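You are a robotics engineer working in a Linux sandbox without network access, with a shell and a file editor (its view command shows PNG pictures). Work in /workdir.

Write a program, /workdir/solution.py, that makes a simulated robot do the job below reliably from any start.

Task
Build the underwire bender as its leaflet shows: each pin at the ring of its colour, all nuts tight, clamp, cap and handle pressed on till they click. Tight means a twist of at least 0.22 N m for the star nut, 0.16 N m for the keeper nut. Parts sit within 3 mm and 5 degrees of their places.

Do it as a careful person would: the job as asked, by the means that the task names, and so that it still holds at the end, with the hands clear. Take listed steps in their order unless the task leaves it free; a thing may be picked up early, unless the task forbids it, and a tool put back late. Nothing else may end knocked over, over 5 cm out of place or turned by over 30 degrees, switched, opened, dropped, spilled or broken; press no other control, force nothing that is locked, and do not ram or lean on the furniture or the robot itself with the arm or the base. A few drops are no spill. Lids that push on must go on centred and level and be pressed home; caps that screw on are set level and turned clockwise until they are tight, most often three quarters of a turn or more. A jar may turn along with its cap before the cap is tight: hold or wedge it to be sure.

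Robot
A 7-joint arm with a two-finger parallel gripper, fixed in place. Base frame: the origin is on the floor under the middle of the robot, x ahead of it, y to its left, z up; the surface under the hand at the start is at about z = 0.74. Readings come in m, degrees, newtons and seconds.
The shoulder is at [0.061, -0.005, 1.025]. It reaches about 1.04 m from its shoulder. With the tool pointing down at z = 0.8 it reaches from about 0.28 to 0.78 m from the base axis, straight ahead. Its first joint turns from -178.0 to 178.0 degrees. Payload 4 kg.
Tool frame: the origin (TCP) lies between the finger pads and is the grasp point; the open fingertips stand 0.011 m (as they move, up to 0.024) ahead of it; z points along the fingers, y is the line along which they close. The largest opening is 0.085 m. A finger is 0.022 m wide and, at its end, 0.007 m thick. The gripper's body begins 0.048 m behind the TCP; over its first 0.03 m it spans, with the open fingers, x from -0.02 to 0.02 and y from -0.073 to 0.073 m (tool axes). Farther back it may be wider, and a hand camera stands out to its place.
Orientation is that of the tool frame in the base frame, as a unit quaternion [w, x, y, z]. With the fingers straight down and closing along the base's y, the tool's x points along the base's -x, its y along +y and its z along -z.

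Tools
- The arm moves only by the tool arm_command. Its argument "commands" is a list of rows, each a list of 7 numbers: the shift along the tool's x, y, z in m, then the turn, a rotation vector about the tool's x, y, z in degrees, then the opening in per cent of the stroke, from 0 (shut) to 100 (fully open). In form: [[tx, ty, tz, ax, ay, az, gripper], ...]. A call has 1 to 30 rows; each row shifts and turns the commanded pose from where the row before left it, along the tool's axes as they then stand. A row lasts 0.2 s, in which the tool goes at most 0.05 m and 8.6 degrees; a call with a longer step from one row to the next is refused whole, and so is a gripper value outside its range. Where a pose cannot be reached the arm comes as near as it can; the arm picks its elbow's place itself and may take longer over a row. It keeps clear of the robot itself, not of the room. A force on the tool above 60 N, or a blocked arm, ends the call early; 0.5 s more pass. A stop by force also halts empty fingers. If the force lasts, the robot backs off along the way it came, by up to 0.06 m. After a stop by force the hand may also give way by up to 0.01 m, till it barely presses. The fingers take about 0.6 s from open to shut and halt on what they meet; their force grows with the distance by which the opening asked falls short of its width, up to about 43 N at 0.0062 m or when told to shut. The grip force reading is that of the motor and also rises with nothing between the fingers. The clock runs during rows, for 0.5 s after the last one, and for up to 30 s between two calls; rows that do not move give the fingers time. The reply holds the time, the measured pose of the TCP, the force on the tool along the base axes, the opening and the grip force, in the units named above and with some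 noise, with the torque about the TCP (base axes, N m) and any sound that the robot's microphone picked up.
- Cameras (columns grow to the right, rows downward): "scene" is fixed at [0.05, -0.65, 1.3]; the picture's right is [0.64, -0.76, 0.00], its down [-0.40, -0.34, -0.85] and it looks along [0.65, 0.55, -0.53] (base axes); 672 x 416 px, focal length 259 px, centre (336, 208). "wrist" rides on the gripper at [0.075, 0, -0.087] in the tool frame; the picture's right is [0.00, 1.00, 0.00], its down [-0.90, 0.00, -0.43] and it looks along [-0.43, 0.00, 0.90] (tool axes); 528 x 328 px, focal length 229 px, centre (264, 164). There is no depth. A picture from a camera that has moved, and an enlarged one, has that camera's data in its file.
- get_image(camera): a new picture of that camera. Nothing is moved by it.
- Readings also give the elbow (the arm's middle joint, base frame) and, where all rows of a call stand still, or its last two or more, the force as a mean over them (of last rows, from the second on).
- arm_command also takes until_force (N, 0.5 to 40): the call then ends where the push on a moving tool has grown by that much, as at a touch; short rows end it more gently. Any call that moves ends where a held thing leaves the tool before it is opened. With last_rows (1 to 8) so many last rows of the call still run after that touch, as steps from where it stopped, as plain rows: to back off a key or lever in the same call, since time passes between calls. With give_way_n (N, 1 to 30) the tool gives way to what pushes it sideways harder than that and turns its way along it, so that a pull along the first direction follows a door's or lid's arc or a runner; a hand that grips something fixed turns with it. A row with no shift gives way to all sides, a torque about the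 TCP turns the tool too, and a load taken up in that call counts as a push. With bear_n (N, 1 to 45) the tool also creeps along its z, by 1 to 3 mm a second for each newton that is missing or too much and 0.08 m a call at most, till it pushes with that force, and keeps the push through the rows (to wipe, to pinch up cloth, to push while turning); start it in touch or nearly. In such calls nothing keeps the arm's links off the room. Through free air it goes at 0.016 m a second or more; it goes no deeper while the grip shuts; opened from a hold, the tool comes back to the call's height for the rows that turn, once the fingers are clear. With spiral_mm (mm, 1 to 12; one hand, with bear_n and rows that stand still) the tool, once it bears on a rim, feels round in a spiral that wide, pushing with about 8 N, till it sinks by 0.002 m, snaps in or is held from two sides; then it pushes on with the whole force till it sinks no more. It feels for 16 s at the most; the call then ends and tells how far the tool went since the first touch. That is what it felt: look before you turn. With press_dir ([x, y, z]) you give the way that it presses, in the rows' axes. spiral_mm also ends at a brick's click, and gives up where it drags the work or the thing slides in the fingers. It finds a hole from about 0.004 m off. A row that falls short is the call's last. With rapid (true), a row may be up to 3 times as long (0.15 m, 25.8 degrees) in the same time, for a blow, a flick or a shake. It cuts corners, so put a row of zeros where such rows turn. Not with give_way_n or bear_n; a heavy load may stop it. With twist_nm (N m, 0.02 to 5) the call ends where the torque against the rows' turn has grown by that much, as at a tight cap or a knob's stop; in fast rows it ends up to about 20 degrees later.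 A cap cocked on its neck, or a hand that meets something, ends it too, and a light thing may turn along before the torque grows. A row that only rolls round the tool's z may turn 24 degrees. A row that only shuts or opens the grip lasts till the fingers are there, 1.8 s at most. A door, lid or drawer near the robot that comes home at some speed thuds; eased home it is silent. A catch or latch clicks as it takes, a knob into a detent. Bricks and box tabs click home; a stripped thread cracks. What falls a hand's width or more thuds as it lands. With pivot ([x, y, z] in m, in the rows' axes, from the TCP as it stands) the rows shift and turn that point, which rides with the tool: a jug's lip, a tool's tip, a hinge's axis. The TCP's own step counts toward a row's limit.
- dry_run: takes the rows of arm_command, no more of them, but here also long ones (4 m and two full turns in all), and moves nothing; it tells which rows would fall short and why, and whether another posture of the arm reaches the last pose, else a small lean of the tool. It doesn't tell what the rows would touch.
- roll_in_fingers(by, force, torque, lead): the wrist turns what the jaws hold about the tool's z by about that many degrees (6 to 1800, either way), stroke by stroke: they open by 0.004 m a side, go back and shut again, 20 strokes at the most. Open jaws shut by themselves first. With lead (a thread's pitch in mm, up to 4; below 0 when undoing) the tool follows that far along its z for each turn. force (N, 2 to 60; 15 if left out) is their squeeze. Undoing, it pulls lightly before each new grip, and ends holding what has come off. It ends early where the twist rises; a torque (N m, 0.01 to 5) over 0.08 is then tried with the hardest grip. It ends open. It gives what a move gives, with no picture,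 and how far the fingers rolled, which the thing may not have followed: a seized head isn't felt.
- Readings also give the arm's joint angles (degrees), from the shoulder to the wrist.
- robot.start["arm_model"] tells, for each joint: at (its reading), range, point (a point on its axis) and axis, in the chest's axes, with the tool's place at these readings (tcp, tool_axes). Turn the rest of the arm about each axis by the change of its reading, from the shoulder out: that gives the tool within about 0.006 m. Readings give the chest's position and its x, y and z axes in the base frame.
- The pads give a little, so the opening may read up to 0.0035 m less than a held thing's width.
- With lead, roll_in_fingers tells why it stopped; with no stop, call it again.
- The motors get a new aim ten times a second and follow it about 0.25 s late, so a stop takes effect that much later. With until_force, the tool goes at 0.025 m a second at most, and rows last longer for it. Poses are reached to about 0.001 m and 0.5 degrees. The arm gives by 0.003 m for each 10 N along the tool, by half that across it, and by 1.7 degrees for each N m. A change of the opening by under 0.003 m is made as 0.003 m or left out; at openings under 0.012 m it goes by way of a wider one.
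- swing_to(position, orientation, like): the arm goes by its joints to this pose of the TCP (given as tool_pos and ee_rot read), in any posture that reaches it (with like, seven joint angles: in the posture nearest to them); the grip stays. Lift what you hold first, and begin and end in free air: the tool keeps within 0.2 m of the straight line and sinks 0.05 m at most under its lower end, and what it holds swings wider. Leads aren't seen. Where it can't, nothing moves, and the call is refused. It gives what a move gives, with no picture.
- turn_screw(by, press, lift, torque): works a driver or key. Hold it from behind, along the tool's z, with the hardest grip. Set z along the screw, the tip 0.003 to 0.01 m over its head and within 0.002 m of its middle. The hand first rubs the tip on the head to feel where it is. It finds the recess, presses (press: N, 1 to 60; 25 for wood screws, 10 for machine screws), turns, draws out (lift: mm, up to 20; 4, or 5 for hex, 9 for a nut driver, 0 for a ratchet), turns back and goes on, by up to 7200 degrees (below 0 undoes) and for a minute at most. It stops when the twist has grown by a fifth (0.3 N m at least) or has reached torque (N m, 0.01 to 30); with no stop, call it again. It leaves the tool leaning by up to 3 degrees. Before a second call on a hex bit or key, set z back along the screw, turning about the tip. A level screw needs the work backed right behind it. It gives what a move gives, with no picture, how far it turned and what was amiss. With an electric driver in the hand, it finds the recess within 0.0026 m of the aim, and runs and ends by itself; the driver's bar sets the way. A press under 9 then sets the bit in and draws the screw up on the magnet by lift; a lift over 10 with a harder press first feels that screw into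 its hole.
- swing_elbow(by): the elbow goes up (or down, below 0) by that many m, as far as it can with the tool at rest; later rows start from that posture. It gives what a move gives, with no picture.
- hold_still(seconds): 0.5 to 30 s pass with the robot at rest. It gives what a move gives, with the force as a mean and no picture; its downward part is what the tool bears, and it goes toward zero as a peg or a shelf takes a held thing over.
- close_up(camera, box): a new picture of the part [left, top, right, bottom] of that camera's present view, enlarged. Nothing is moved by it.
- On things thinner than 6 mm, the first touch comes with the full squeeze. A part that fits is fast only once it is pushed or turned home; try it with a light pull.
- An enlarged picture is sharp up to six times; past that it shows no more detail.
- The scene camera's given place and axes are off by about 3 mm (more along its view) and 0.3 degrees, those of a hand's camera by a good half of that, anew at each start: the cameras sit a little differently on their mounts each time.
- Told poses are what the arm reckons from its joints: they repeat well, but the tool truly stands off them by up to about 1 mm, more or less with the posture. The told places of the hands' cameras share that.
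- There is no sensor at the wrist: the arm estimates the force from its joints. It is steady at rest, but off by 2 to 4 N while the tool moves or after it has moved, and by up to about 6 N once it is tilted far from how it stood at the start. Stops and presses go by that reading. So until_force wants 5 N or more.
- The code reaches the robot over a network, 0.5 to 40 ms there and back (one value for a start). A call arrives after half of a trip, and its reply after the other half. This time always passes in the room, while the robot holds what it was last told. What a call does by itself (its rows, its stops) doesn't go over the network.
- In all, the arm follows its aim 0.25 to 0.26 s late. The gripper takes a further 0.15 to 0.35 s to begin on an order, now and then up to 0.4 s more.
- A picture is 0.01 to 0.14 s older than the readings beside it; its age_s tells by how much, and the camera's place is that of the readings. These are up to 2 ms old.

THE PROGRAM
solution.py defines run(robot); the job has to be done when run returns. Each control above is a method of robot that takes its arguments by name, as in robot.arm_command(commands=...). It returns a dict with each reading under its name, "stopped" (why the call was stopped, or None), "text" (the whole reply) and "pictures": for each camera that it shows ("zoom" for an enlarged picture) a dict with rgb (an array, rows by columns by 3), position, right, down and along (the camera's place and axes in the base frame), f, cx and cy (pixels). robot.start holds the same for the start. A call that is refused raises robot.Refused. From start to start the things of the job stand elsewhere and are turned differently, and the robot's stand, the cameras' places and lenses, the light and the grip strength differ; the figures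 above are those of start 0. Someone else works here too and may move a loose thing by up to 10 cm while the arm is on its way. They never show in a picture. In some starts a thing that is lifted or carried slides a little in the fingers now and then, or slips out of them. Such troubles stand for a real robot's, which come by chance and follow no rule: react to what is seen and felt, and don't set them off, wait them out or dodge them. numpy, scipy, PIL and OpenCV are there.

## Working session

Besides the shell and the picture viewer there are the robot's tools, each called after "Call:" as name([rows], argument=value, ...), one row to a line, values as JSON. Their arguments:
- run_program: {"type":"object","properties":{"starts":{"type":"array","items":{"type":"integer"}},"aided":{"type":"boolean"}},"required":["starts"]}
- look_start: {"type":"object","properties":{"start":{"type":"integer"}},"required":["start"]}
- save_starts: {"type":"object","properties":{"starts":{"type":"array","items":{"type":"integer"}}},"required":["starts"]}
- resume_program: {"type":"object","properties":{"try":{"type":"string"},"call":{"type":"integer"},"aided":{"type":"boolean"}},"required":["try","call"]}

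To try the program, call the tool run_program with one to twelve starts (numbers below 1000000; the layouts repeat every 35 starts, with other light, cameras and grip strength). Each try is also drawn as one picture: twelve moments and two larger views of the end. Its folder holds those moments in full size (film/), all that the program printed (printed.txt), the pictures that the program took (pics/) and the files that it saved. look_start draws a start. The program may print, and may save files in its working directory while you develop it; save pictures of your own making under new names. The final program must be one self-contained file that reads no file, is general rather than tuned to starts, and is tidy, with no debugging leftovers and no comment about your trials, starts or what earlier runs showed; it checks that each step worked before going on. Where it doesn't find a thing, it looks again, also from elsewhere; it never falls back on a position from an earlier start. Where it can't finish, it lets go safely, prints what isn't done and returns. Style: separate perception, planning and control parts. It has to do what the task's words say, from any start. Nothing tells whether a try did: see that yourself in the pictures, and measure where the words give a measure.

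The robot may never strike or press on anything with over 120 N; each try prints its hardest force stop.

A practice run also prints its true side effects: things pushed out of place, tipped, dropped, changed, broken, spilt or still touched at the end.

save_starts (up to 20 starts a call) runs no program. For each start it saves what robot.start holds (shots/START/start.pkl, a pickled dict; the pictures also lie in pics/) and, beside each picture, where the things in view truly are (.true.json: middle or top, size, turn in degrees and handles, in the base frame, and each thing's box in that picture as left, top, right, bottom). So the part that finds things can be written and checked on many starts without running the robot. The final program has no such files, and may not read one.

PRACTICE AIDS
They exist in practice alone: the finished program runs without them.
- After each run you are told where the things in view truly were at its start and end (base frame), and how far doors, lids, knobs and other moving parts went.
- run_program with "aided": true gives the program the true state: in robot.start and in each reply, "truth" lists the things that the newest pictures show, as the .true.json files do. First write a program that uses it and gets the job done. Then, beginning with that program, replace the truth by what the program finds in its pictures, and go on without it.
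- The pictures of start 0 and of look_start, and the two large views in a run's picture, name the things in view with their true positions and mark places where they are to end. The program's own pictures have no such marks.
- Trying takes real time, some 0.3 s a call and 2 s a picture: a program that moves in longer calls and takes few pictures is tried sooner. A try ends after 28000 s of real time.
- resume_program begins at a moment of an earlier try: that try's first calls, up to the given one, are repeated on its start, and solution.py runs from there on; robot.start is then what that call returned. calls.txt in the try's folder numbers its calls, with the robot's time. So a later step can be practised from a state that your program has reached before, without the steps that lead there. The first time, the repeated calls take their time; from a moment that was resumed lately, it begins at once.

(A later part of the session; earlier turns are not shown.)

```bash
cd /workdir && ./lg 031_start113 230 | awk '/STEP 13/,0' | grep -v "swing_to\|grasped\|down left" | head -110; cat dev.py
```

```text
1255.2 c493 STEP 13 keeper nut
1256.9 c494  choose keeper nut [245.5  35.6  -7.1] direct cost 0.1 [-50.  -0.  -0.] [20.  0.  0.] pinch 23.5
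1263.1 c496   inspect 117 0.55/10 [0.27 0.2  0.44] 0.1 deg at [245.5  35.6  -7.1] true [([245.4, 36.0, -6.7], 0, 42.0)]
1275.8 c502   hold 118 0.80 [0.3  0.01 0.01] [-0.15 -0.05  0.  ] w 23.9
1275.8 c503   seat 119 [ 0.13 -0.1  -0.21] entry [0. 0. 0.]
1279.8 c506   lowered True [0.39 0.01 8.43] j [22. 46.  0. 78. -0. 56. -2.]
1342.1 c507     ! roll_in_fingers   {'fingers rolled': 910.0, 'strokes': 6} j [  44.   51.   43.   80.  -37.   63. -166.] w 35.6 z 831.0 F [ 0.3  0.4 -1.7]
1412.5 c508     ! roll_in_fingers   {'fingers rolled': 900.0, 'strokes': 6} j [  45.   51.   43.   80.  -37.   62. -166.] w 36.0 z 828.3 F [ 0.8 -0.4 -0.3]
1451.0 c509     ! roll_in_fingers  the twist at the wrist rose to the torque asked for {'fingers rolled': 322.0, 'strokes': 4} j [ 34.  47.  21.  80. -18.  56. -89.] w 34.4 z 828.6 F [ 0.9 -0.5 -0.6]
1468.1 c524   wring True idle [-0.06 -0.18 -0.08] [0.44]
1468.1 c524   tighten True [ 0.09 -0.29  4.43]
1472.4 c528   on peg 120 True 0.67 0.67 0.65 0.23 [ 0.1  -0.01  1.08] yaw 0.0 true [([-123.6, -38.9, 48.3], 0, 142.0)]
1472.4 c528 STEP 14 keeper nut
1472.4 c528  choose keeper nut [361.7  84.2  -7. ] direct cost 1.2 [-100.   -0.    0.] [30.  0.  0.] pinch 23.5
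1478.1 c530   inspect 121 0.60/10 [ 0.14 -0.13  0.23] 0.0 deg at [361.7  84.2  -7. ] true [([-123.6, -38.9, 48.3], 0, 142.0)]
1491.6 c536 #### DROP keeper nut at [ 84.7   4.9 110.4] w 0.0
1491.6 c536 >>> keeper nut: chaos; trying again
1495.2 c538   search keeper nut [84.7  5.1 89.4]
1615.4 c584   examined 140 keeper nut guess [-421.3  -84.5   -6.6] 56 -> ['0.40/0.40 [-423.8  -76.7   -6.2] 89', '0.40/0.40 [-423.8  -76.7   -6.2] 89'] true [([-123.6, -38.9, 48.3], 0, 142.0)] cpu 35
1615.4 c584   found keeper nut (array([-423.8,  -76.7,   -6.2]), 90) true [([-123.6, -38.9, 48.3], 0, 142.0), ([135.4, 16.0, -4.7], 90, 169.0)] lost []
1615.4 c584  choose keeper nut [-423.8  -76.7   -6.2] stage to [-313.  -145.7   16.2] lean 90 cost 91.4 [90. -0. -0.] [-30.  -0.  -0.] pinch 23.5
1650.5 c586   inspect 141 0.12/28 [ 1.47  3.4  -0.05] 7.7 deg at [-423.8  -76.7   -6.2] true [([-123.6, -38.9, 48.3], 0, 142.0)]
1650.5 c586 >>> keeper nut: it is not where it was seen; trying again
1654.4 c587   search keeper nut [-423.8  -76.7   -6.2]
1707.5 c605   examined 149 keeper nut guess [-431.5  -76.7   -5.9] 91 -> ['0.43/0.43 [-444.1  -77.2   -5.3] 93', '0.43/0.43 [-444.1  -77.2   -5.3] 93'] true [([-123.6, -38.9, 48.3], 0, 142.0)] cpu 31
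1707.5 c605   found keeper nut (array([-444.1,  -77.2,   -5.3]), 94) true [([-123.6, -38.9, 48.3], 0, 142.0), ([135.4, 16.0, -4.7], 90, 169.0)] lost []
1707.5 c605  choose keeper nut [-444.1  -77.2   -5.3] stage to [-318.2 -138.8   17.5] lean 90 cost 83.8 [ 0. 55. -0.] [50. -0. -0.] pinch 18.0
1741.2 c607   inspect 150 0.24/28 [ 4.2   0.41 -0.  ] 0.0 deg at [-444.1  -77.2   -5.3] true [([-123.6, -38.9, 48.3], 0, 142.0)]
1741.2 c607 >>> keeper nut: it is not where it was seen; trying again
1744.3 c608   search keeper nut [-444.1  -77.2   -5.3]
1795.2 c626   examined 158 keeper nut guess [-431.5  -73.     2.2] 91 -> ['0.42/0.42 [-443.9  -72.8   -3.3] 93', '0.42/0.42 [-443.9  -72.8   -3.3] 93'] true [([-123.6, -38.9, 48.3], 0, 142.0)] cpu 22
1795.2 c626   found keeper nut (array([-443.9,  -72.8,   -3.3]), 94) true [([-123.6, -38.9, 48.3], 0, 142.0), ([135.4, 16.0, -4.7], 90, 169.0)] lost []
1795.2 c626  choose keeper nut [-443.9  -72.8   -3.3] stage to [-312.  -156.8   10.8] lean 10 cost 31.1 [90. 45. -0.] [180. -39.  -0.] pinch 23.5
1827.6 c628   inspect 159 0.17/28 [ 3.64 -2.04  0.05] 11.0 deg at [-443.9  -72.8   -3.3] true [([-123.6, -38.9, 48.3], 0, 142.0)]
1827.6 c628 >>> keeper nut: it is not where it was seen; trying again
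1835.4 c630   search keeper nut [-443.9  -72.8   -3.3]
1890.3 c648   examined 167 keeper nut guess [-433.9  -95.    -3.7] 75 -> ['0.40/0.40 [-446.1  -68.4   -7.2] 86', '0.40/0.40 [-446.1  -68.4   -7.2] 86'] true [([-123.6, -38.9, 48.3], 0, 142.0)] cpu 28
1890.3 c648   found keeper nut (array([-446.1,  -68.4,   -7.2]), 87) true [([-123.6, -38.9, 48.3], 0, 142.0), ([135.4, 16.0, -4.7], 90, 169.0)] lost []
1890.3 c648  choose keeper nut [-446.1  -68.4   -7.2] stage to [-310.4 -141.2   17.8] lean 90 cost 30.0 [90. 10.  0.] [-30.   7.  -0.] pinch 23.5
1925.3 c650   inspect 168 0.15/28 [-1.56 -4.51 -0.01] 10.0 deg at [-446.1  -68.4   -7.2] true [([-123.6, -38.9, 48.3], 0, 142.0)]
1925.3 c650 >>> keeper nut: it is not where it was seen; trying again
1931.0 c651     ! arm_command   {'out of reach, approached as far as the arm can': 'row 5 (row 5: joint 4 at its end (1 is at the shoulder); short by 0.031 m and 0.0 degrees)'} j [  46.   67.   41.    2.  132. -104. -137.] w 31.6 
1943.1 c652   search keeper nut [-446.1  -68.4   -7.2]
1995.5 c669   examined 176 keeper nut guess [-431.5  -73.1   -2.8] 91 -> ['0.40/0.40 [-444.   -73.1   -3.3] 93', '0.40/0.40 [-444.   -73.1   -3.3] 93'] true [([-123.6, -38.9, 48.3], 0, 142.0)] cpu 29
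1995.5 c669   found keeper nut (array([-444. ,  -73.1,   -3.3]), 94) true [([-123.6, -38.9, 48.3], 0, 142.0), ([135.4, 16.0, -4.7], 90, 169.0)] lost []
1995.5 c669  choose keeper nut [-444.   -73.1   -3.3] stage to [-312.  -156.8   10.7] lean 10 cost 31.3 [90. 45.  0.] [180. -39.  -0.] pinch 23.5
2030.8 c671   inspect 177 0.18/28 [-3.16 -0.48  0.02] 0.1 deg at [-444.   -73.1   -3.3] true [([-123.6, -38.9, 48.3], 0, 142.0)]
2030.8 c671 >>> keeper nut: it is not where it was seen; trying again
2041.0 c673   search keeper nut [-444.   -73.1   -3.3]
2094.5 c691   examined 185 keeper nut guess [-444.2  -77.    -2.1] 96 -> ['0.41/0.41 [-444.   -76.9   -5.9] 89', '0.41/0.41 [-444.   -76.9   -5.9] 89'] true [([-123.6, -38.9, 48.3], 0, 142.0)] cpu 29
2094.5 c691   found keeper nut (array([-444. ,  -76.9,   -5.9]), 90) true [([-123.6, -38.9, 48.3], 0, 142.0), ([135.4, 16.0, -4.7], 90, 169.0)] lost []
2094.5 c691  choose keeper nut [-444.   -76.9   -5.9] stage to [-305.6 -126.6   11.4] lean 10 cost 36.2 [90. 45. -0.] [-20. -35.  -0.] pinch 23.5
2129.8 c693   inspect 186 0.16/28 [-1.21 -2.11  0.02] 10.6 deg at [-444.   -76.9   -5.9] true [([-123.6, -38.9, 48.3], 0, 142.0)]
2129.8 c693 >>> keeper nut: it is not where it was seen; trying again
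2139.5 c695   search keeper nut [-444.   -76.9   -5.9]
2190.4 c711   examined 194 keeper nut guess [-434.2  -56.7  -10. ] 79 -> ['0.38/0.38 [-443.9  -74.2   -3. ] 92', '0.38/0.38 [-443.9  -74.2   -3. ] 92'] true [([-123.6, -38.9, 48.3], 0, 142.0)] cpu 33
2190.4 c711   found keeper nut (array([-443.9,  -74.2,   -3. ]), 92) true [([-123.6, -38.9, 48.3], 0, 142.0), ([135.4, 16.0, -4.7], 90, 169.0)] lost []
2190.4 c711  choose keeper nut [-443.9  -74.2   -3. ] stage to [-307.7 -132.2   10.9] lean 10 cost 30.4 [90. 45. -0.] [-20. -37.  -0.] pinch 23.5
2227.0 c713   inspect 195 0.18/28 [-6.33 -2.44 -0.09] 11.6 deg at [-443.9  -74.2   -3. ] true [([-123.6, -38.9, 48.3], 0, 142.0)]
2227.0 c713 >>> keeper nut: it is not where it was seen; trying again
2232.8 c714   search keeper nut [-443.9  -74.2   -3. ]
2239.8 c717     ! arm_command   {'out of reach, approached as far as the arm can': 'row 5 (row 5: joint 4 at its end (1 is at the shoulder); short by 0.011 m and 0.0 degrees)'} j [ 52.  63.  67.   2. -54. 105. -46.] w 85.3 z 1048.
2297.3 c734   examined 203 keeper nut guess [-434.3  -93.6   -6.8] 85 -> ['0.38/0.38 [-446.2  -68.9   -6.8] 86', '0.38/0.38 [-446.2  -68.9   -6.8] 86'] true [([-123.6, -38.9, 48.3], 0, 142.0)] cpu 30
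2297.3 c734   found keeper nut (array([-446.2,  -68.9,   -6.8]), 87) true [([-123.6, -38.9, 48.3], 0, 142.0), ([135.4, 16.0, -4.7], 90, 169.0)] lost []
2297.3 c734  choose keeper nut [-446.2  -68.9   -6.8] stage to [-310.3 -141.1   17.8] lean 90 cost 30.0 [90. 10.  0.] [-30.   7.  -0.] pinch 23.5
2332.2 c736   inspect 204 0.15/28 [ 0.44 -4.26  0.12] 2.3 deg at [-446.2  -68.9   -6.8] true [([-123.6, -38.9, 48.3], 0, 142.0)]
2332.2 c736 >>> keeper nut: it is not where it was seen; trying again
2338.6 c737     ! arm_command   {'out of reach, approached as far as the arm can': 'row 5 (row 5: joint 4 at its end (1 is at the shoulder); short by 0.031 m and 0.0 degrees)'} j [  46.   67.   44.    2.  130. -104. -137.] w 31.2 
2350.4 c738   search keeper nut [-446.2  -68.9   -6.8]
2404.7 c756   examined 212 keeper nut guess [-431.7  -72.9   -4.3] 90 -> ['0.41/0.41 [-443.8  -73.1   -3.1] 94', '0.41/0.41 [-443.8  -73.1   -3.1] 94'] true [([-123.6, -38.9, 48.3], 0, 142.0)] cpu 29
2404.7 c756   found keeper nut (array([-443.8,  -73.1,   -3.1]), 94) true [([-123.6, -38.9, 48.3], 0, 142.0), ([135.4, 16.0, -4.7], 90, 169.0)] lost []
2404.7 c756  choose keeper nut [-443.8  -73.1   -3.1] stage to [-312.  -156.9   10.7] lean 10 cost 31.6 [90. 45. -0.] [180. -39.  -0.] pinch 23.5
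2440.0 c758   inspect 213 0.17/28 [ 5.03 -0.46  0.07] 0.3 deg at [-443.8  -73.1   -3.1] true [([-123.6, -38.9, 48.3], 0, 142.0)]
2440.0 c758 >>> keeper nut: it is not where it was seen; trying again
2450.8 c760   search keeper nut [-443.8  -73.1   -3.1]
2504.1 c778   examined 221 keeper nut guess [-423.4  -75.7   -7.7] 89 -> ['0.38/0.38 [-444.2  -73.2   -4.2] 96', '0.38/0.38 [-444.2  -73.2   -4.2] 96'] true [([-123.6, -38.9, 48.3], 0, 142.0)] cpu 42
2504.1 c778   found keeper nut (array([-444.2,  -73.2,   -4.2]), 96) true [([-123.6, -38.9, 48.3], 0, 142.0), ([135.4, 16.0, -4.7], 90, 169.0)] lost []
2504.1 c778  choose keeper nut [-444.2  -73.2   -4.2] stage to [-307.8 -132.5   11. ] lean 10 cost 33.1 [90. 50. -0.] [-20. -36.  -0.] pinch 23.5
2539.7 c780   inspect 222 0.21/28 [-6.   -2.33  0.04] 11.1 deg at [-444.2  -73.2   -4.2] true [([-123.6, -38.9, 48.3], 0, 142.0)]
2539.7 c780 >>> keeper nut: it is not where it was seen; trying again
2550.6 c782   search keeper nut [-444.2  -73.2   -4.2]
2606.0 c800   examined 230 keeper nut guess [-434.4  -93.9   -8.4] 86 -> ['0.36/0.36 [-446.   -68.6   -7. ] 86', '0.36/0.36 [-446.   -68.6   -7. ] 86'] true [([-123.6, -38.9, 48.3], 0, 142.0)] cpu 24
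2606.0 c800   found keeper nut (array([-446. ,  -68.6,   -7. ]), 87) true [([-123.6, -38.9, 48.3], 0, 142.0), ([135.4, 16.0, -4.7], 90, 169.0)] lost []
2606.0 c800  choose keeper nut [-446.   -68.6   -7. ] stage to [-310.4 -141.2   17.8] lean 90 cost 30.0 [90. 10.  0.] [-30.   7.  -0.] pinch 23.5
2639.2 c802   inspect 231 0.16/28 [ 2.53 -4.48  0.08] 7.7 deg at [-446.   -68.6   -7. ] true [([-123.6, -38.9, 48.3], 0, 142.0)]
2639.2 c802 >>> keeper nut: it is not where it was seen; trying again
2644.3 c803     ! arm_command   {'out of reach, approached as far as the arm can': 'row 5 (row 5: joint 4 at its end (1 is at the shoulder); short by 0.039 m and 0.0 degrees)'} j [  46.   68.   40.    2.  134. -103. -136.] w 31.2 
2657.0 c804   search keeper nut [-446.   -68.6   -7. ]
2707.8 c820   examined 239 keeper nut guess [-434.6  -56.6   -9.9] 81 -> ['0.43/0.43 [-443.8  -73.9    1.2] 92', '0.43/0.43 [-443.8  -73.9    1.2] 92'] true [([-123.6, -38.9, 48.3], 0, 142.0)] cpu 33
2707.8 c820   found keeper nut (array([-443.8,  -73.9,    1.2]), 92) true [([-123.6, -38.9, 48.3], 0, 142.0), ([135.4, 16.0, -4.7], 90, 169.0)] lost []
2707.8 c820  choose keeper nut [-443.8  -73.9    1.2] stage to [-307.7 -132.2   10.9] lean 10 cost 30.4 [90. 45. -0.] [-20. -37.  -0.] pinch 23.5
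2744.4 c822   inspect 240 0.20/28 [-4.44 -1.19 -0.02] 2.1 deg at [-443.8  -73.9    1.2] true [([-123.6, -38.9, 48.3], 0, 142.0)]
2744.4 c822 >>> keeper nut: it is not where it was seen; trying again
2750.4 c823   search keeper nut [-443.8  -73.9    1.2]
2757.5 c826     ! arm_command   {'out of reach, approached as far as the arm can': 'row 5 (row 5: joint 4 at its end (1 is at the shoulder); short by 0.011 m and 0.0 degrees)'} j [ 52.  63.  66.   2. -53. 105. -45.] w 85.3 z 1048.
2812.7 c842   examined 248 keeper nut guess [-444.8  -69.8   -9.2] 96 -> ['0.43/0.43 [-443.7  -72.8   -3.3] 89', '0.43/0.43 [-443.7  -72.8   -3.3] 89'] true [([-123.6, -38.9, 48.3], 0, 142.0)] cpu 34
2812.7 c842   found keeper nut (array([-443.7,  -72.8,   -3.3]), 90) true [([-123.6, -38.9, 48.3], 0, 142.0), ([135.4, 16.0, -4.7], 90, 169.0)] lost []
2812.7 c842  choose keeper nut [-443.7  -72.8   -3.3] stage to [-307.9 -132.6   11.1] lean 10 cost 28.6 [90. 45.  0.] [-20. -35.  -0.] pinch 23.5
2848.3 c844   inspect 249 0.18/28 [ 3.24 -1.99  0.13] 9.3 deg at [-443.7  -72.8   -3.3] true [([-123.6, -38.9, 48.3], 0, 142.0)]
2848.3 c844 >>> keeper nut: it is not where it was seen; trying again
2858.3 c846   search keeper nut [-443.7  -72.8   -3.3]
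2912.8 c864   examined 257 keeper nut guess [-433.7  -94.6   -3.6] 77 -> ['0.35/0.35 [-444.1  -77.5   -5.9] 92', '0.34/0.34 [-434.1  -89.4   -7.9] 50'] true [([-123.6, -38.9, 48.3], 0, 142.0)] cpu 24
2912.8 c864   found keeper nut (array([-444.1,  -77.5,   -5.9]), 93) true [([-123.6, -38.9, 48.3], 0, 142.0), ([135.4, 16.0, -4.7], 90, 169.0)] lost []
2912.8 c864  choose keeper nut [-444.1  -77.5   -5.9] stage to [-312.  -163.3   10.8] lean 10 cost 37.9 [90. 45. -0.] [180. -38.  -0.] pinch 23.5
2946.6 c866   inspect 258 0.18/28 [ 0.87 -0.12  0.03] 0.4 deg at [-444.1  -77.5   -5.9] true [([-123.6, -38.9, 48.3], 0, 142.0)]
2946.6 c866 >>> keeper nut: it is not where it was seen; trying again
2954.6 c868   search keeper nut [-444.1  -77.5   -5.9]
3005.3 c884   examined 266 keeper nut guess [-434.5  -57.2  -10.1] 76 -> ['0.43/0.43 [-443.6  -74.3    0.2] 92', '0.43/0.43 [-443.6  -74.3    0.2] 92'] true [([-123.6, -38.9, 48.3], 0, 142.0)] cpu 28
3005.3 c884   found keeper nut (array([-443.6,  -74.3,    0.2]), 92) true [([-123.6, -38.9, 48.3], 0, 142.0), ([135.4, 16.0, -4.7], 90, 169.0)] lost []
3005.3 c884  choose keeper nut [-443.6  -74.3    0.2] stage to [-307.7 -132.2   10.9] lean 10 cost 30.4 [90. 45. -0.] [-20. -37.  -0.] pinch 23.5
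import glob, json, pickle, sys, time
from PIL import Image
def _load():
    return '\n'.join(open(f).read() for f in sorted(glob.glob('/workdir/src/[a-z]_*.py')))
exec(compile(_load(),'src','exec'),globals())
def pic(path):
    if path.endswith('.png'): path=path[:-4]
    d=json.load(open(path+'.json')); d['rgb']=np.array(Image.open(path+'.png').convert('RGB')); return d
def toolpose(d):
    q=d['ee_rot']; return frame(d['tool_pos'],Rotation.from_quat([*q[1:],q[0]]).as_matrix())
def draw(view,items,scale=1,crop=None):
    im=cv2.resize(view.rgb.astype(np.uint8),None,fx=scale,fy=scale,interpolation=cv2.INTER_CUBIC)
    for k,(shape,pose) in enumerate(items):
        p,t=visible_edges(view,shape,pose,5.0/scale)
        for u in view.project(carry(pose,p)):
            x,y=np.round((u+0.5)*scale-0.5).astype(int)
            im[max(y,0):y+1,max(x,0):x+1]=[(0,255,0),(255,0,255),(0,255,255)][k%3]
    return im
def sheet(ims,out,cols=3):
    h=max(i.shape[0] for i in ims); w=max(i.shape[1] for i in ims)
    W=np.zeros((h*((len(ims)+cols-1)//cols),w*cols,3),np.uint8)
    for k,i in enumerate(ims): W[(k//cols)*h:(k//cols)*h+i.shape[0],(k%cols)*w:(k%cols)*w+i.shape[1]]=i
    Image.fromarray(W).save(out)
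def ortho(view,pose,z,x0,x1,y0,y1,s,grid=10):
    xs=np.arange(x0,x1,1/s); ys=np.arange(y1,y0,-1/s)
    X,Y=np.meshgrid(xs,ys)
    P=carry(pose,np.dstack([X,Y,np.full_like(X,z)])*MM)
    im=sample(view.rgb,view.project(P)).clip(0,255).astype(np.uint8).copy()
    if grid:
        for x in range(int(np.ceil(x0/grid))*grid,int(x1),grid):
            c=int(round((x-x0)*s)); im[::4,c]=(0,255,255); cv2.putText(im,str(x),(c+1,10),0,0.35,(255,255,0))
        for y in range(int(np.ceil(y0/grid+1e-6))*grid,int(y1),grid):
            c=int(round((y1-y)*s)); im[c,::4]=(0,255,255); cv2.putText(im,str(y),(1,c-1),0,0.35,(255,255,0))
    return im
def raw_edges(shape,eye,step):
    found=[p for s in shape.solids for p in s.edges(eye,step)]
    return np.vstack([p for p,_ in found]),np.vstack([t for _,t in found])
def parfit(groups,build,P,sig,poses,psig=(1e-3,1e-3,1e-3,5e-3,5e-3,5e-3),widths=(6,4,3,2,1.5,1.2,1.2),common=(3e-3,3e-3,3e-3,0,0,0.03)):
    """groups: lists of views that share a pose; P params (mm); sig dict of free ones"""
    names=list(sig); P=dict(P); poses=list(poses); n=len(names); G=len(groups)
    spread=np.array([sig[k] for k in names]+list(psig)*G+[max(c,1e-9) for c in common]); moved=np.zeros(len(spread))
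    for w in widths:
        shape=build(P); alts=[build({**P,k:P[k]+1e-4}) for k in names]; M=[]
        for g,views in enumerate(groups):
            pose=poses[g]
            for v in views:
                eye=carry(inverse(pose),v.eye); step=3.01*v.pixel_size(carry(pose,shape.middle))
                p,t=raw_edges(shape,eye,step); ok=~shape.blocks(p,eye)&v.shows(carry(pose,p))
                if ok.sum()<5: continue
                W=carry(pose,p[ok]); px,nr=image_normals(v,W,t[ok]@pose[:3,:3].T)
                Jm=motion_jacobian(v,W,nr,pose[:3,3]); J=np.zeros((ok.sum(),len(spread)))
                J[:,n+6*g:n+6*g+6]=Jm; J[:,-6:]=Jm
                for i,a in enumerate(alts):
                    q,_=raw_edges(a,eye,step)
                    if q.shape==p.shape: J[:,i]=(((q-p)[ok]@pose[:3,:3].T)*Jm[:,:3]).sum(1)/1e-4
                M.append((J,*edge_peaks(v,px,nr,2.5*w+1)))
        st=settle(M,spread,moved,np.geomspace(w,max(w/1.5,0.8),5)); moved+=st
        for i,k in enumerate(names): P[k]+=st[i]
        poses=[nudged(poses[g],st[n+6*g:n+6*g+6]+st[-6:],poses[g][:3,3]) for g in range(G)]
    print({k:round(float(P[k]),2) for k in names})
    return P,poses

def view_of(d,mount=MOUNT): return View(d,toolpose(d),mount,d['grip_width'])

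def load(path,mount=None):
    d=pickle.load(open(path,'rb')); p=d['picture']
    p['rgb']=cv2.imdecode(np.frombuffer(p['rgb'],np.uint8),1)[...,::-1].copy()
    v=View(p,d['tool'],d['mount'] if mount is None else mount,d['opening']); v.truth=d['truth']; v.told=d['tool']; v.picture=p; v.path=path
    return v
def loads(run,tag='',mount=None): return [load(f,mount) for f in sorted(glob.glob(f'/workdir/runs/{run}/v*_{tag}*.pkl'))]
np.set_printoptions(precision=2,suppress=True,linewidth=200)

def restore(run,name):
    st=pickle.load(open(f'/workdir/runs/{run}/state_{name}.pkl','rb'))
    b=Bench(st['parts'][0][1])
    for p,(n,pose,seated,last) in zip(b.parts,st['parts']): p.pose,p.seated,p.last_seen=pose,seated,last
    b.white,b.top,b.rings,b.clutter=st['white'],st['top'],st['rings'],st['clutter']
    return b,st
def reach_of(start): return Reach(pickle.load(open(f'/workdir/shots/{start%35}/start.pkl','rb')))
def pf(b,p): return np.round(carry(inverse(b.plate),p)*1e3,1)
```

```bash
cd /workdir && cat exp/ex1.py exp/show2.py; cat ra xa; python3 -m exp.ex1 031_start113 149 176 2>&1 | tail -8
```

```text
from dev import *
# usage: run examcount...   draws best sighting in the exam views
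run=sys.argv[1]; ims=[]
for c in sys.argv[2:]:
    c=int(c); b,st=restore(run,'exam%03d'%c); b.mistakes=[]
    fs=[f for f in sorted(glob.glob(f'runs/{run}/v*_exam*.pkl')) if c<int(f.split('/')[-1][1:4])<=c+3]
    name=fs[0].split('_exam_')[1][:-4].replace('_',' '); guess=pickle.load(open(fs[0],'rb'))['extra']
    part=min([p for p in b.loose(name) if p.pose is not None],key=lambda p:np.abs(p.pose-guess).sum()); part.pose=None
    views=[b.account_for(load(f,st['mount'])) for f in fs]; reach=0.5*part.shape.size.max()+0.025
    centre=carry(inverse(b.origin),carry(guess,part.shape.middle))[:2]
    F=Finder(views,b,centre-reach,centre+reach,close=True); s=max(F.sightings(name,True,guess),key=b.plausible)
    print(c,name,'%.2f %.2f'%(s.score,b.plausible(s)),pf(b,s.middle),round(lean_of(s.pose)))
    for v in views:
        im=draw(v,[(part.shape,s.pose)]); ims.append(cv2.resize(im,None,fx=0.8,fy=0.8,interpolation=cv2.INTER_AREA))
sheet(ims,'v/a.png',3)
from dev import *
import re
pat=sys.argv[1]; cols=int(sys.argv[2]) if len(sys.argv)>2 else 4; sc=float(sys.argv[3]) if len(sys.argv)>3 else 0.6
ims=[]
for f in sorted(glob.glob('runs/*/v*.pkl')):
    if re.search(pat,f):
        im=cv2.resize(load(f).rgb.astype(np.uint8),None,fx=sc,fy=sc,interpolation=cv2.INTER_AREA); cv2.putText(im,f[5:-4].replace('start',''),(3,12),0,0.42,(255,0,255)); ims.append(im)
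sheet(ims,'v/a.png',cols); print(len(ims))
#!/bin/bash
export OMP_NUM_THREADS=1 OPENBLAS_NUM_THREADS=1; (python3 -m exp.refall 0 $1 > /tmp/a.txt 2>&1 & python3 -m exp.refall 1 $1 > /tmp/b.txt 2>&1; wait)
grep -h ^ok /tmp/a.txt /tmp/b.txt | cut -c4- | tr '\n' '|'; echo; grep -hv ^ok /tmp/a.txt /tmp/b.txt | sort | sed 's/start//; s/\.0,/,/g; s/\.0\]/]/g; s/  */ /g'
#!/bin/bash
export OMP_NUM_THREADS=1 OPENBLAS_NUM_THREADS=1; (python3 -m exp.exall 0 $1 > /tmp/a.txt 2>&1 & python3 -m exp.exall 1 $1 > /tmp/b.txt 2>&1; wait)
grep -hE "^(ok|none)" /tmp/a.txt /tmp/b.txt | sort | tr '\n' '|'; echo; grep -hvE "^(ok|none)" /tmp/a.txt /tmp/b.txt | sort | sed 's/start//; s/\.0,/,/g; s/\.0\]/]/g; s/  */ /g'
  File "<frozen runpy>", line 88, in _run_code
  File "/workdir/exp/ex1.py", line 5, in <module>
    c=int(c); b,st=restore(run,'exam%03d'%c); b.mistakes=[]
                   ~~~~~~~^^^^^^^^^^^^^^^^^^
  File "/workdir/dev.py", line 74, in restore
    st=pickle.load(open(f'/workdir/runs/{run}/state_{name}.pkl','rb'))
                   ~~~~^^^^^^^^^^^^^^^^^^^^^^^^^^^^^^^^^^^^^^^^^^^^^^
FileNotFoundError: [Errno 2] No such file or directory: '/workdir/runs/031_start113/state_exam149.pkl'
```

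```bash
cd /workdir && python3 -m exp.ex1 031_start113 137 146 173 2>&1 | tail -8
```

```text
137 keeper nut 0.40 0.40 [-423.8  -76.7   -6.2] 90
146 keeper nut 0.43 0.43 [-444.1  -77.2   -5.3] 94
173 keeper nut 0.40 0.40 [-444.   -73.1   -3.3] 94
```

View /workdir/v/a.png

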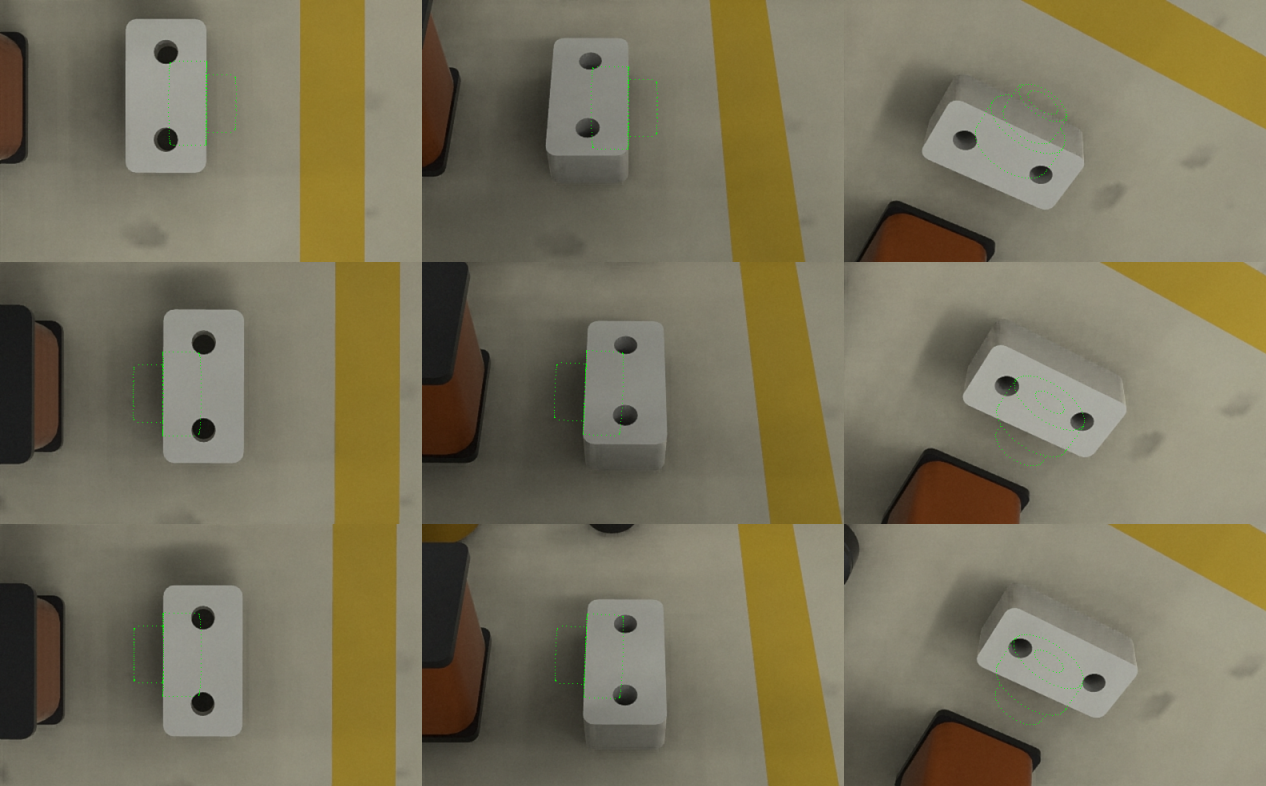

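```bash
cd /workdir && ls exp; cat exp/refind.py; ls runs/031_start113/state_search* | tail -17 | head -3; python3 -m exp.show2 '031_start113/v12[2-6]_' 3 0.8
```

```text
base0.py
blob.py
blobbed.py
chaos.py
close1.py
close2.py
col.py
data.py
direct.py
e1.py
edge.py
ex1.py
exall.py
find.py
findsum.py
flip.py
he.py
hold2.py
inv.py
inv2.py
layouts.py
leaf.py
lean.py
lean2.py
log.py
m1.py
m10.py
m2.py
m3.py
m4.py
m5.py
m6.py
m7.py
m8.py
m9.py
mc.py
mem.py
nutfit.py
o1.py
ov.py
ov2.py
ov3.py
p1.py
p2.py
p25.py
p3.py
p4.py
pad.py
patch.py
phys.py
plan.py
plan2.py
plate0.pkl
plate1.pkl
refall.py
refind.py
show.py
show2.py
state0.py
stats.py
sub.py
survey1.py
survey2.py
t1.py
t2.py
t3.py
t4.py
t5.py
t6.py
t7.py
t8.py
tumble.py
twist.py
under.py
from dev import *
run,first=sys.argv[1],int(sys.argv[2]); count=int(sys.argv[3]); 
b,st=restore(run,sys.argv[5] if len(sys.argv)>5 else 'search%03d'%first); name=sys.argv[4].replace('_',' '); b.mistakes=st['mistakes']
views=[load(f,st['mount']) for f in sorted(glob.glob(f'runs/{run}/v*.pkl')) if first<int(f.split('/')[-1][1:4])<=first+count]
part=[p for p in b.loose(name) if p.pose is None or len(b.loose(name))==1][0]; part.pose=None
t0=time.time(); b.recheck(views)
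print('lost',[p.name for p in b.parts if p.pose is None])
c=carry(inverse(b.origin),part.last_seen)[:2] if len(views)<7 else None
views=[b.account_for(v) for v in views]
F=Finder(views,b,c-0.17,c+0.17) if c is not None else Finder(views,b,*Scout.WHOLE)
b.find_missing(F,True); print('found',part.pose is not None and (pf(b,part.middle),round(lean_of(part.pose))))
part.pose=None
S=[(s,0) for s in F.known[name]]
for s,fl in sorted(S,key=lambda s:b.plausible(s[0]),reverse=True)[:4]: print('%.2f %.2f'%(s.score,b.plausible(s)),pf(b,s.middle),'lean %.0f'%lean_of(s.pose))
T={}
for v in views:
    t=v.truth; t=(t['things'] if isinstance(t,dict) else t) or []
    for x in t:
        if x['name']==name: T[tuple(np.round(x['centre'],2))]=x
print('true ',[(pf(b,np.array(x['centre'])),x['tilt']) for x in T.values()])
print('%.0f s'%(time.time()-t0))
runs/031_start113/state_search059.pkl
runs/031_start113/state_search121.pkl
runs/031_start113/state_search141.pkl
5
```

View /workdir/v/a.png

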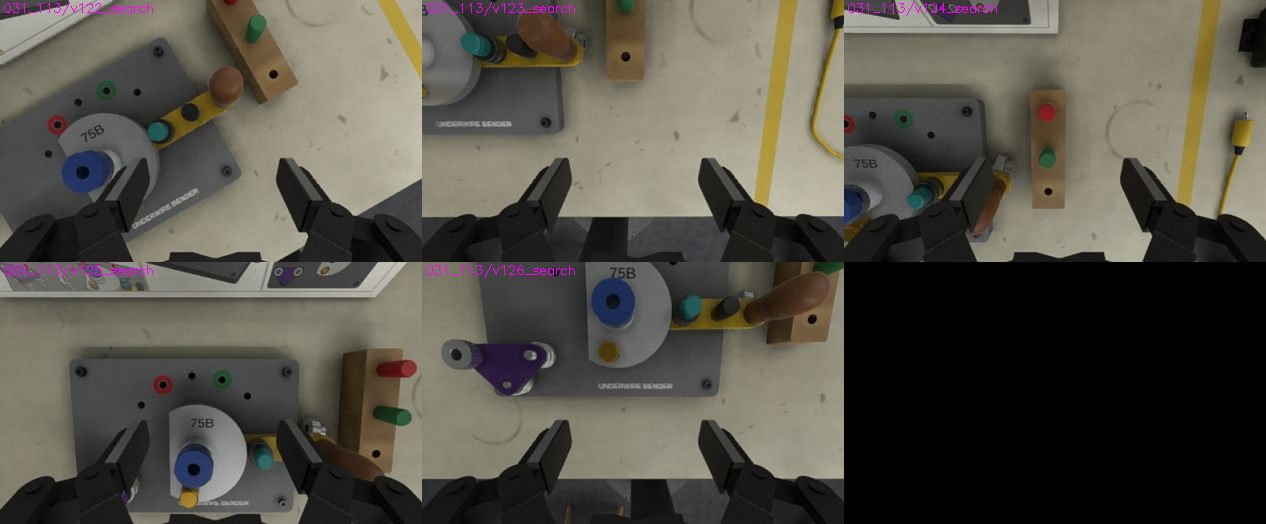

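```bash
cd /workdir && python3 -m exp.refind 031_start113 121 5 keeper_nut; python3 -m exp.refind 031_start113 126 11 keeper_nut search121; cat src/c_vision.py
```

```text
lost ['keeper nut']
found False
0.28 0.28 [ 24.8 -76.4  10.2] lean 97
0.28 0.28 [ 24.8 -76.4  10.2] lean 97
0.27 0.27 [102.2 -76.9   5.9] lean 63
0.27 0.27 [102.2 -76.9   5.9] lean 63
true  [(array([-123.6,  -38.9,   48.3]), 0)]
74 s
lost ['keeper nut']
found (array([-421.3,  -84.5,   -6.6]), 56)
0.38 0.38 [-421.3  -84.5   -6.6] lean 56
0.38 0.38 [-421.3  -84.5   -6.6] lean 56
0.34 0.34 [-421.4  -82.9   -5.2] lean 66
0.34 0.34 [-434.8  -77.3   -5.4] lean 62
true  [(array([-123.6,  -38.9,   48.3]), 0), (array([135.4,  16. ,  -4.7]), 90)]
100 s

# ======================================================================== perception

class View:
    """A picture with the pose of its camera (x right, y down, z along the view)."""

    def __init__(self, picture, tool, mount, opening):
        axes = np.column_stack([picture["right"], picture["down"], picture["along"]])
        self.tool = frame(tool[:3, 3], Rotation.from_matrix(axes).as_matrix() @ MOUNT[:3, :3].T)
        self.pose, self.opening = self.tool @ mount, opening
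        self.f, self.centre = picture["f"], np.array([picture["cx"], picture["cy"]]) - 0.5
        self.rgb = np.asarray(picture["rgb"], np.float32)
        self.size = np.array(self.rgb.shape[1::-1])
        self.smooth = cv2.GaussianBlur(self.rgb, (0, 0), 0.7)
        self.novelty = np.ones(self.rgb.shape[:2], np.float32)      # 0 where an edge is accounted for
        self.screens = [(Shape(*[block(*box) for box in finger_boxes(opening) + BODY_BOXES[:1]]), self.tool)]

    @property
    def eye(self):
        return self.pose[:3, 3]

    def project(self, points, pose=None):
        local = carry(inverse(self.pose if pose is None else pose), points)
        return self.centre + self.f * local[..., :2] / np.maximum(local[..., 2:], 1e-3)

    def rays(self, pixels):
        pixels = np.asarray(pixels, float)
        local = np.concatenate([(pixels - self.centre) / self.f, np.ones_like(pixels[..., :1])], -1)
        return local @ self.pose[:3, :3].T

    def on_level(self, pixels, z):
        rays = self.rays(pixels)
        return self.eye + rays * ((z - self.eye[2]) / rays[..., 2:])

    def pixel_size(self, point):
        return max((point - self.eye) @ self.pose[:3, 2], 0.02) / self.f

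    def shows(self, points, border=3.0):
        """Which points lie in the picture and are not behind a known screen such as a finger."""
        pixels = self.project(points)
        shown = ((pixels > border) & (pixels < self.size - 1 - border)).all(-1)
        for shape, pose in self.screens:
            back = inverse(pose)
            shown[shown] = ~shape.blocks(carry(back, points[shown]), carry(back, self.eye))
        return shown

    @cached_property
    def clear(self):
        """1 where the picture shows the room, 0 where it shows the hand."""
        mask = np.ones(self.size[::-1], np.float32)
        for box in finger_boxes(self.opening) + BODY_BOXES[:1]:
            corners = np.array(list(itertools.product(box[:2], box[2:4], box[4:]))) * MM
            pixels = np.clip(self.project(carry(self.tool, corners)), -8000, 8000).astype(np.int32)
            cv2.fillConvexPoly(mask, cv2.convexHull(pixels), 0.0)
        mask[[0, -1]] = mask[:, [0, -1]] = 0.0
        return cv2.erode(mask, np.ones((7, 7), np.uint8))

    @cached_property
    def trust(self):
        """How much each pixel tells about the bench: most where it looks straight down."""
        rows, columns = np.indices(self.clear.shape, np.float32)
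        steepness = -unit(self.rays(np.dstack([columns, rows])))[..., 2]
        return (self.clear * np.clip(steepness - 0.55, 0.0, 1.0) ** 2).astype(np.float32)


def grain_of(tone):
    """Edge direction at each pixel as cosine and sine of twice its angle, scaled by its clearness."""
    gx = cv2.Sobel(tone, cv2.CV_32F, 1, 0, scale=0.125)
    gy = cv2.Sobel(tone, cv2.CV_32F, 0, 1, scale=0.125)
    total = np.ones((1, 3), np.float32)
    xx, yy, xy = (cv2.transform(product, total) for product in (gx * gx, gy * gy, gx * gy))
    return np.dstack([xx - yy, 2.0 * xy]) / (xx + yy + 0.15)[..., None]


def sample(image, pixels):
    """Interpolated values of an image at an array of pixel positions."""
    pixels = np.asarray(pixels, np.float32)
    count, width = pixels.size // 2, 1024
    grid = np.zeros(((count // width + 1) * width, 2), np.float32)
    grid[:count] = pixels.reshape(-1, 2)
    values = cv2.remap(image, grid.reshape(-1, width, 2), None, cv2.INTER_LINEAR, borderMode=cv2.BORDER_REPLICATE)
    return values.reshape(len(grid), -1)[:count].reshape(pixels.shape[:-1] + image.shape[2:])


def visible_edges(view, shape, pose, spacing=4.0):
    """Edge points and tangents of a shape, in its own frame, that a view shows."""
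    step = spacing * view.pixel_size(carry(pose, shape.middle))
    points, tangents = shape.edges(carry(inverse(pose), view.eye), step)
    shown = view.shows(carry(pose, points))
    return points[shown], tangents[shown]


def image_normals(view, points, tangents):
    pixels = view.project(points)
    ahead = unit(view.project(points + 0.1 * MM * tangents) - pixels)
    return pixels, np.stack([-ahead[..., 1], ahead[..., 0]], -1)


def edge_peaks(view, pixels, normals, reach):
    """Offsets (px) and strengths (0 to 1) of the picture's edges along each normal."""
    offsets = np.arange(-np.ceil(reach) - 2.0, np.ceil(reach) + 2.5)
    sideways = np.stack([normals[:, 1], -normals[:, 0]], 1)
    line = pixels[:, None] + offsets[None, :, None] * normals[:, None]
    colours = sum(sample(view.smooth, line + side * sideways[:, None]) for side in (-1.5, 0.0, 1.5)) / 3.0
    slope = np.linalg.norm(colours[:, 2:] - colours[:, :-2], axis=2) / 2.0
    before, here, after = slope[:, :-2], slope[:, 1:-1], slope[:, 2:]
    peak = (here >= before) & (here > after)
    fine = np.where(peak, 0.5 * (before - after) / np.minimum(before - 2.0 * here + after, -1e-6), 0.0)
    strength = here ** 2 / (here ** 2 + 0.09 * (colours[:, 2:-2].mean(2) + 8.0))
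    return offsets[2:-2] + fine, peak * strength * sample(view.novelty, line[:, 2:-2])


def pull_of_edges(offsets, strengths, moved, width):
    """For each sample: how far the nearby edges pull it, and how much that counts."""
    apart = offsets - moved[:, None]
    weights = strengths * np.exp(-0.5 * (apart / width) ** 2)
    total = weights.sum(1)
    return (weights * apart).sum(1) / (total + 1e-9), total / (total + 0.25)


def settle(matches, spread, offset, widths):
    """Linear fit of sample motions to edges. matches: (jacobian, offsets, strengths) per view."""
    step = np.zeros(len(spread))
    for width in widths:
        system, side = np.diag(1.0 / spread ** 2), -(offset + step) / spread ** 2
        for jacobian, offsets, strengths in matches:
            pull, weight = pull_of_edges(offsets, strengths, jacobian @ step, width)
            weighted = jacobian.T * (weight / max(width, 1.0) ** 2 / 4.0)
            system, side = system + weighted @ jacobian, side + weighted @ pull
        step = step + np.linalg.solve(system, side)
    return step


def motion_jacobian(view, points, normals, pivot):
    """Motion of each point along its image normal for a shift and a turn about the pivot."""
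    local = carry(inverse(view.pose), points)
    slope = np.column_stack([normals, -(normals * local[:, :2]).sum(1) / local[:, 2]]) * (view.f / local[:, 2:])
    slope = slope @ view.pose[:3, :3].T
    return np.hstack([slope, np.cross(points - pivot, slope)])


def edge_support(views, shape, pose):
    """Share of the shape's edges that the pictures confirm."""
    support = []
    for view in views:
        points, tangents = visible_edges(view, shape, pose)
        if len(points):
            pixels, normals = image_normals(view, carry(pose, points), tangents @ pose[:3, :3].T)
            offsets, strengths = edge_peaks(view, pixels, normals, 3.0)
            support.append((strengths * np.exp(-0.5 * (offsets / 1.2) ** 2)).max(1))
    return float(sum(map(np.sum, support)) / (sum(map(len, support)) + 8.0))


def align(views, shape, pose, freedom, reach=6.0, pivot=None):
    """Moves a pose until the shape's edges lie on those of the pictures.

    freedom: rows of (shift, turn vector), each as long as that motion is uncertain.
    """
    freedom = np.asarray(freedom, float)
    moved = np.zeros(len(freedom))
    for width in (reach, max(reach / 2.5, 1.5), 1.2):
        centre = carry(pose, shape.middle) if pivot is None else pivot
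        matches = []
        for view in views:
            points, tangents = visible_edges(view, shape, pose)
            if len(points) > 5:
                points = carry(pose, points)
                pixels, normals = image_normals(view, points, tangents @ pose[:3, :3].T)
                jacobian = motion_jacobian(view, points, normals, centre) @ freedom.T
                matches.append((jacobian, *edge_peaks(view, pixels, normals, 2.5 * width + 1.0)))
        step = settle(matches, np.ones(len(freedom)), moved, np.geomspace(width, max(width / 2.0, 0.8), 8))
        pose, moved = nudged(pose, step @ freedom, centre), moved + step
    return pose


def freedoms(shifts=(), turns=()):
    """Rows for align: shift vectors in m and turn vectors in degrees."""
    return [[*s, 0.0, 0.0, 0.0] for s in shifts] + [[0.0, 0.0, 0.0, *np.radians(t)] for t in turns]


class Chart:
    """A level map of the bench: its frame lies on the bench top, columns run along x, rows along y."""

    def __init__(self, origin, low, high, cell):
        self.origin, self.low, self.cell = origin, np.array(low, float), cell
        self.size = tuple(int(count) for count in (np.array(high) - low) / cell)

    def cells(self, points):
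        return (carry(inverse(self.origin), points)[..., :2] - self.low) / self.cell

    def points(self, cells, level=0.0):
        places = self.low + np.asarray(cells) * self.cell
        return carry(self.origin, np.concatenate([places, np.full_like(places[..., :1], level)], -1))

    def around(self, mask, margin):
        """The part of the chart that holds a mask, with a margin in m."""
        corners = np.argwhere(mask)[:, ::-1] * self.cell + self.low
        return Chart(self.origin, corners.min(0) - margin, corners.max(0) + margin, self.cell)

    def fill(self, image, points, value):
        """Paints the outline of the points into an image of the chart."""
        cv2.fillConvexPoly(image, cv2.convexHull(np.round(self.cells(points)).astype(np.int32)), value)

    def lay(self, view, image, level):
        """An image of a view, drawn on the plane at that height over the bench."""
        plane = np.array([[self.cell, 0, self.low[0]], [0, self.cell, self.low[1]], [0, 0, level], [0, 0, 1]])
        lens = np.array([[view.f, 0, view.centre[0]], [0, view.f, view.centre[1]], [0, 0, 1]])
        homography = lens @ (inverse(view.pose) @ self.origin)[:3] @ plane
        return cv2.warpPerspective(image, homography, self.size, flags=cv2.INTER_LINEAR | cv2.WARP_INVERSE_MAP)

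    def merge(self, views, layers, level, doubt):
        """Mean of layers that the views gave for that height; it fades where their trust is under the doubt."""
        total, weights = 0.0, doubt
        for view, layer in zip(views, layers):
            weight = cv2.erode(self.lay(view, view.trust, level), np.ones((3, 3), np.uint8))
            weight = weight.reshape(weight.shape + (1,) * (layer.ndim - 2))
            total, weights = total + weight * layer, weights + weight
        return total / weights

    def grain(self, views, level):
        """Edge directions that the views agree on at that height."""
        layers = (grain_of(self.lay(view, np.sqrt(view.smooth + 8.0), level)) * self.lay(view, view.novelty, level)[..., None]
                  for view in views)
        return cv2.GaussianBlur(self.merge(views, layers, level, 0.004), (0, 0), 0.8)


def stencil(points, tangents, cell):
    """Edge points (about the origin) drawn as a filter that answers to matching edge directions."""
    half = int(np.abs(points[:, :2]).max() / cell) + 2
    image = np.zeros((2 * half + 1, 2 * half + 1, 2), np.float32)
    angle = 2.0 * np.arctan2(tangents[:, 1], tangents[:, 0])
    column, row = np.round(points[:, :2] / cell + half).astype(int).T
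    np.add.at(image, (row, column), -np.column_stack([np.cos(angle), np.sin(angle)]) / len(points))
    return image


def footprint(points, cell):
    """Points (about the origin) drawn as a filter: the mean over their outline less half that around it."""
    half = int(np.abs(points[:, :2]).max() / cell) + 6
    body = np.zeros((2 * half + 1, 2 * half + 1), np.uint8)
    cv2.fillConvexPoly(body, cv2.convexHull(np.round(points[:, :2] / cell + half).astype(np.int32)), 1)
    ring = cv2.dilate(body, np.ones((9, 9), np.uint8)) - cv2.dilate(body, np.ones((3, 3), np.uint8))
    return (body / body.sum() - 0.5 * ring / ring.sum()).astype(np.float32)


def answer(image, kernel):
    return cv2.transform(np.dstack([cv2.filter2D(image[..., k], -1, kernel[..., k], borderType=cv2.BORDER_CONSTANT)
                                    for k in range(2)]), np.ones((1, 2), np.float32))


def peaks(score, count, apart):
    """Cells (column, row) of the highest local maxima."""
    top = (score == cv2.dilate(score, np.ones((2 * apart + 1, 2 * apart + 1), np.uint8))) & (score > 0.0)
    rows, columns = np.nonzero(top)
    order = np.argsort(-score[rows, columns])[:count]
    return list(zip(columns[order], rows[order]))


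def on_bench(spread, turn_spread=0.0, rise=0.0):
    """Freedoms of a thing that stays level."""
    return freedoms([(spread, 0, 0), (0, spread, 0), (0, 0, rise)], [(0, 0, turn_spread)])


def find_plate(view, bench_z):
    """The base plate's pose in a wide picture of the bench, with the share of its edges that were seen."""
    middle = view.on_level(view.size * (0.5, 0.35), bench_z)
    chart = Chart(flat(*middle[:2], bench_z), (-0.55, -0.55), (0.55, 0.55), 3.0 * MM)
    grain = cv2.GaussianBlur(chart.grain([view], PLATE_THICKNESS), (0, 0), 0.8)
    points, tangents = PLATE.edges(10.0 * UP, 1.5 * MM)
    top = np.abs(points[:, 2]) < MM
    guesses = []
    for yaw in range(0, 360, 3):
        rotation = turn("z", yaw)
        score = answer(grain, stencil(points[top] @ rotation.T, tangents[top] @ rotation.T, chart.cell))
        guesses += [(score[row, column], column, row, yaw) for column, row in peaks(score, 2, 15)]
    fits = []
    for _, column, row, yaw in sorted(guesses, reverse=True)[:12]:
        pose = flat(*chart.points((column, row), PLATE_THICKNESS), yaw)
        pose = align([view], PLATE, pose, on_bench(6 * MM, 3.0, 4 * MM), 4.0)
        fits.append((edge_support([view], PLATE, pose), pose))
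    return max(fits, key=lambda fit: fit[0], default=(0.0, None))


def calibrate(views, plate):
    """Fits the plate's pose and the camera's place on the hand to pictures from many sides."""
    mount, moved = MOUNT, np.zeros(12)
    spread = np.array([3 * MM] * 3 + [1e-9, 1e-9, 0.02] + [3 * MM] * 3 + [0.004] * 3)
    for width in (5.0, 3.0, 2.0, 1.5, 1.2, 1.2):
        matches = []
        for view in views:
            view.pose = view.tool @ mount
            points, tangents = visible_edges(view, PLATE, plate, 3.0)
            if len(points) > 20:
                points, axes = carry(plate, points), view.tool[:3, :3]
                pixels, normals = image_normals(view, points, tangents @ plate[:3, :3].T)
                of_plate = motion_jacobian(view, points, normals, plate[:3, 3])
                of_camera = -motion_jacobian(view, points, normals, view.eye)
                matches.append((np.hstack([of_plate, of_camera[:, :3] @ axes, of_camera[:, 3:] @ axes]),
                                *edge_peaks(view, pixels, normals, 2.5 * width + 1.0)))
        step = settle(matches, spread, moved, np.geomspace(width, max(width / 1.5, 0.8), 6))
        plate, mount, moved = nudged(plate, step[:6], plate[:3, 3]), nudged(mount, step[6:], mount[:3, 3]), moved + step
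    for view in views:
        view.pose = view.tool @ mount
    return plate, mount
```

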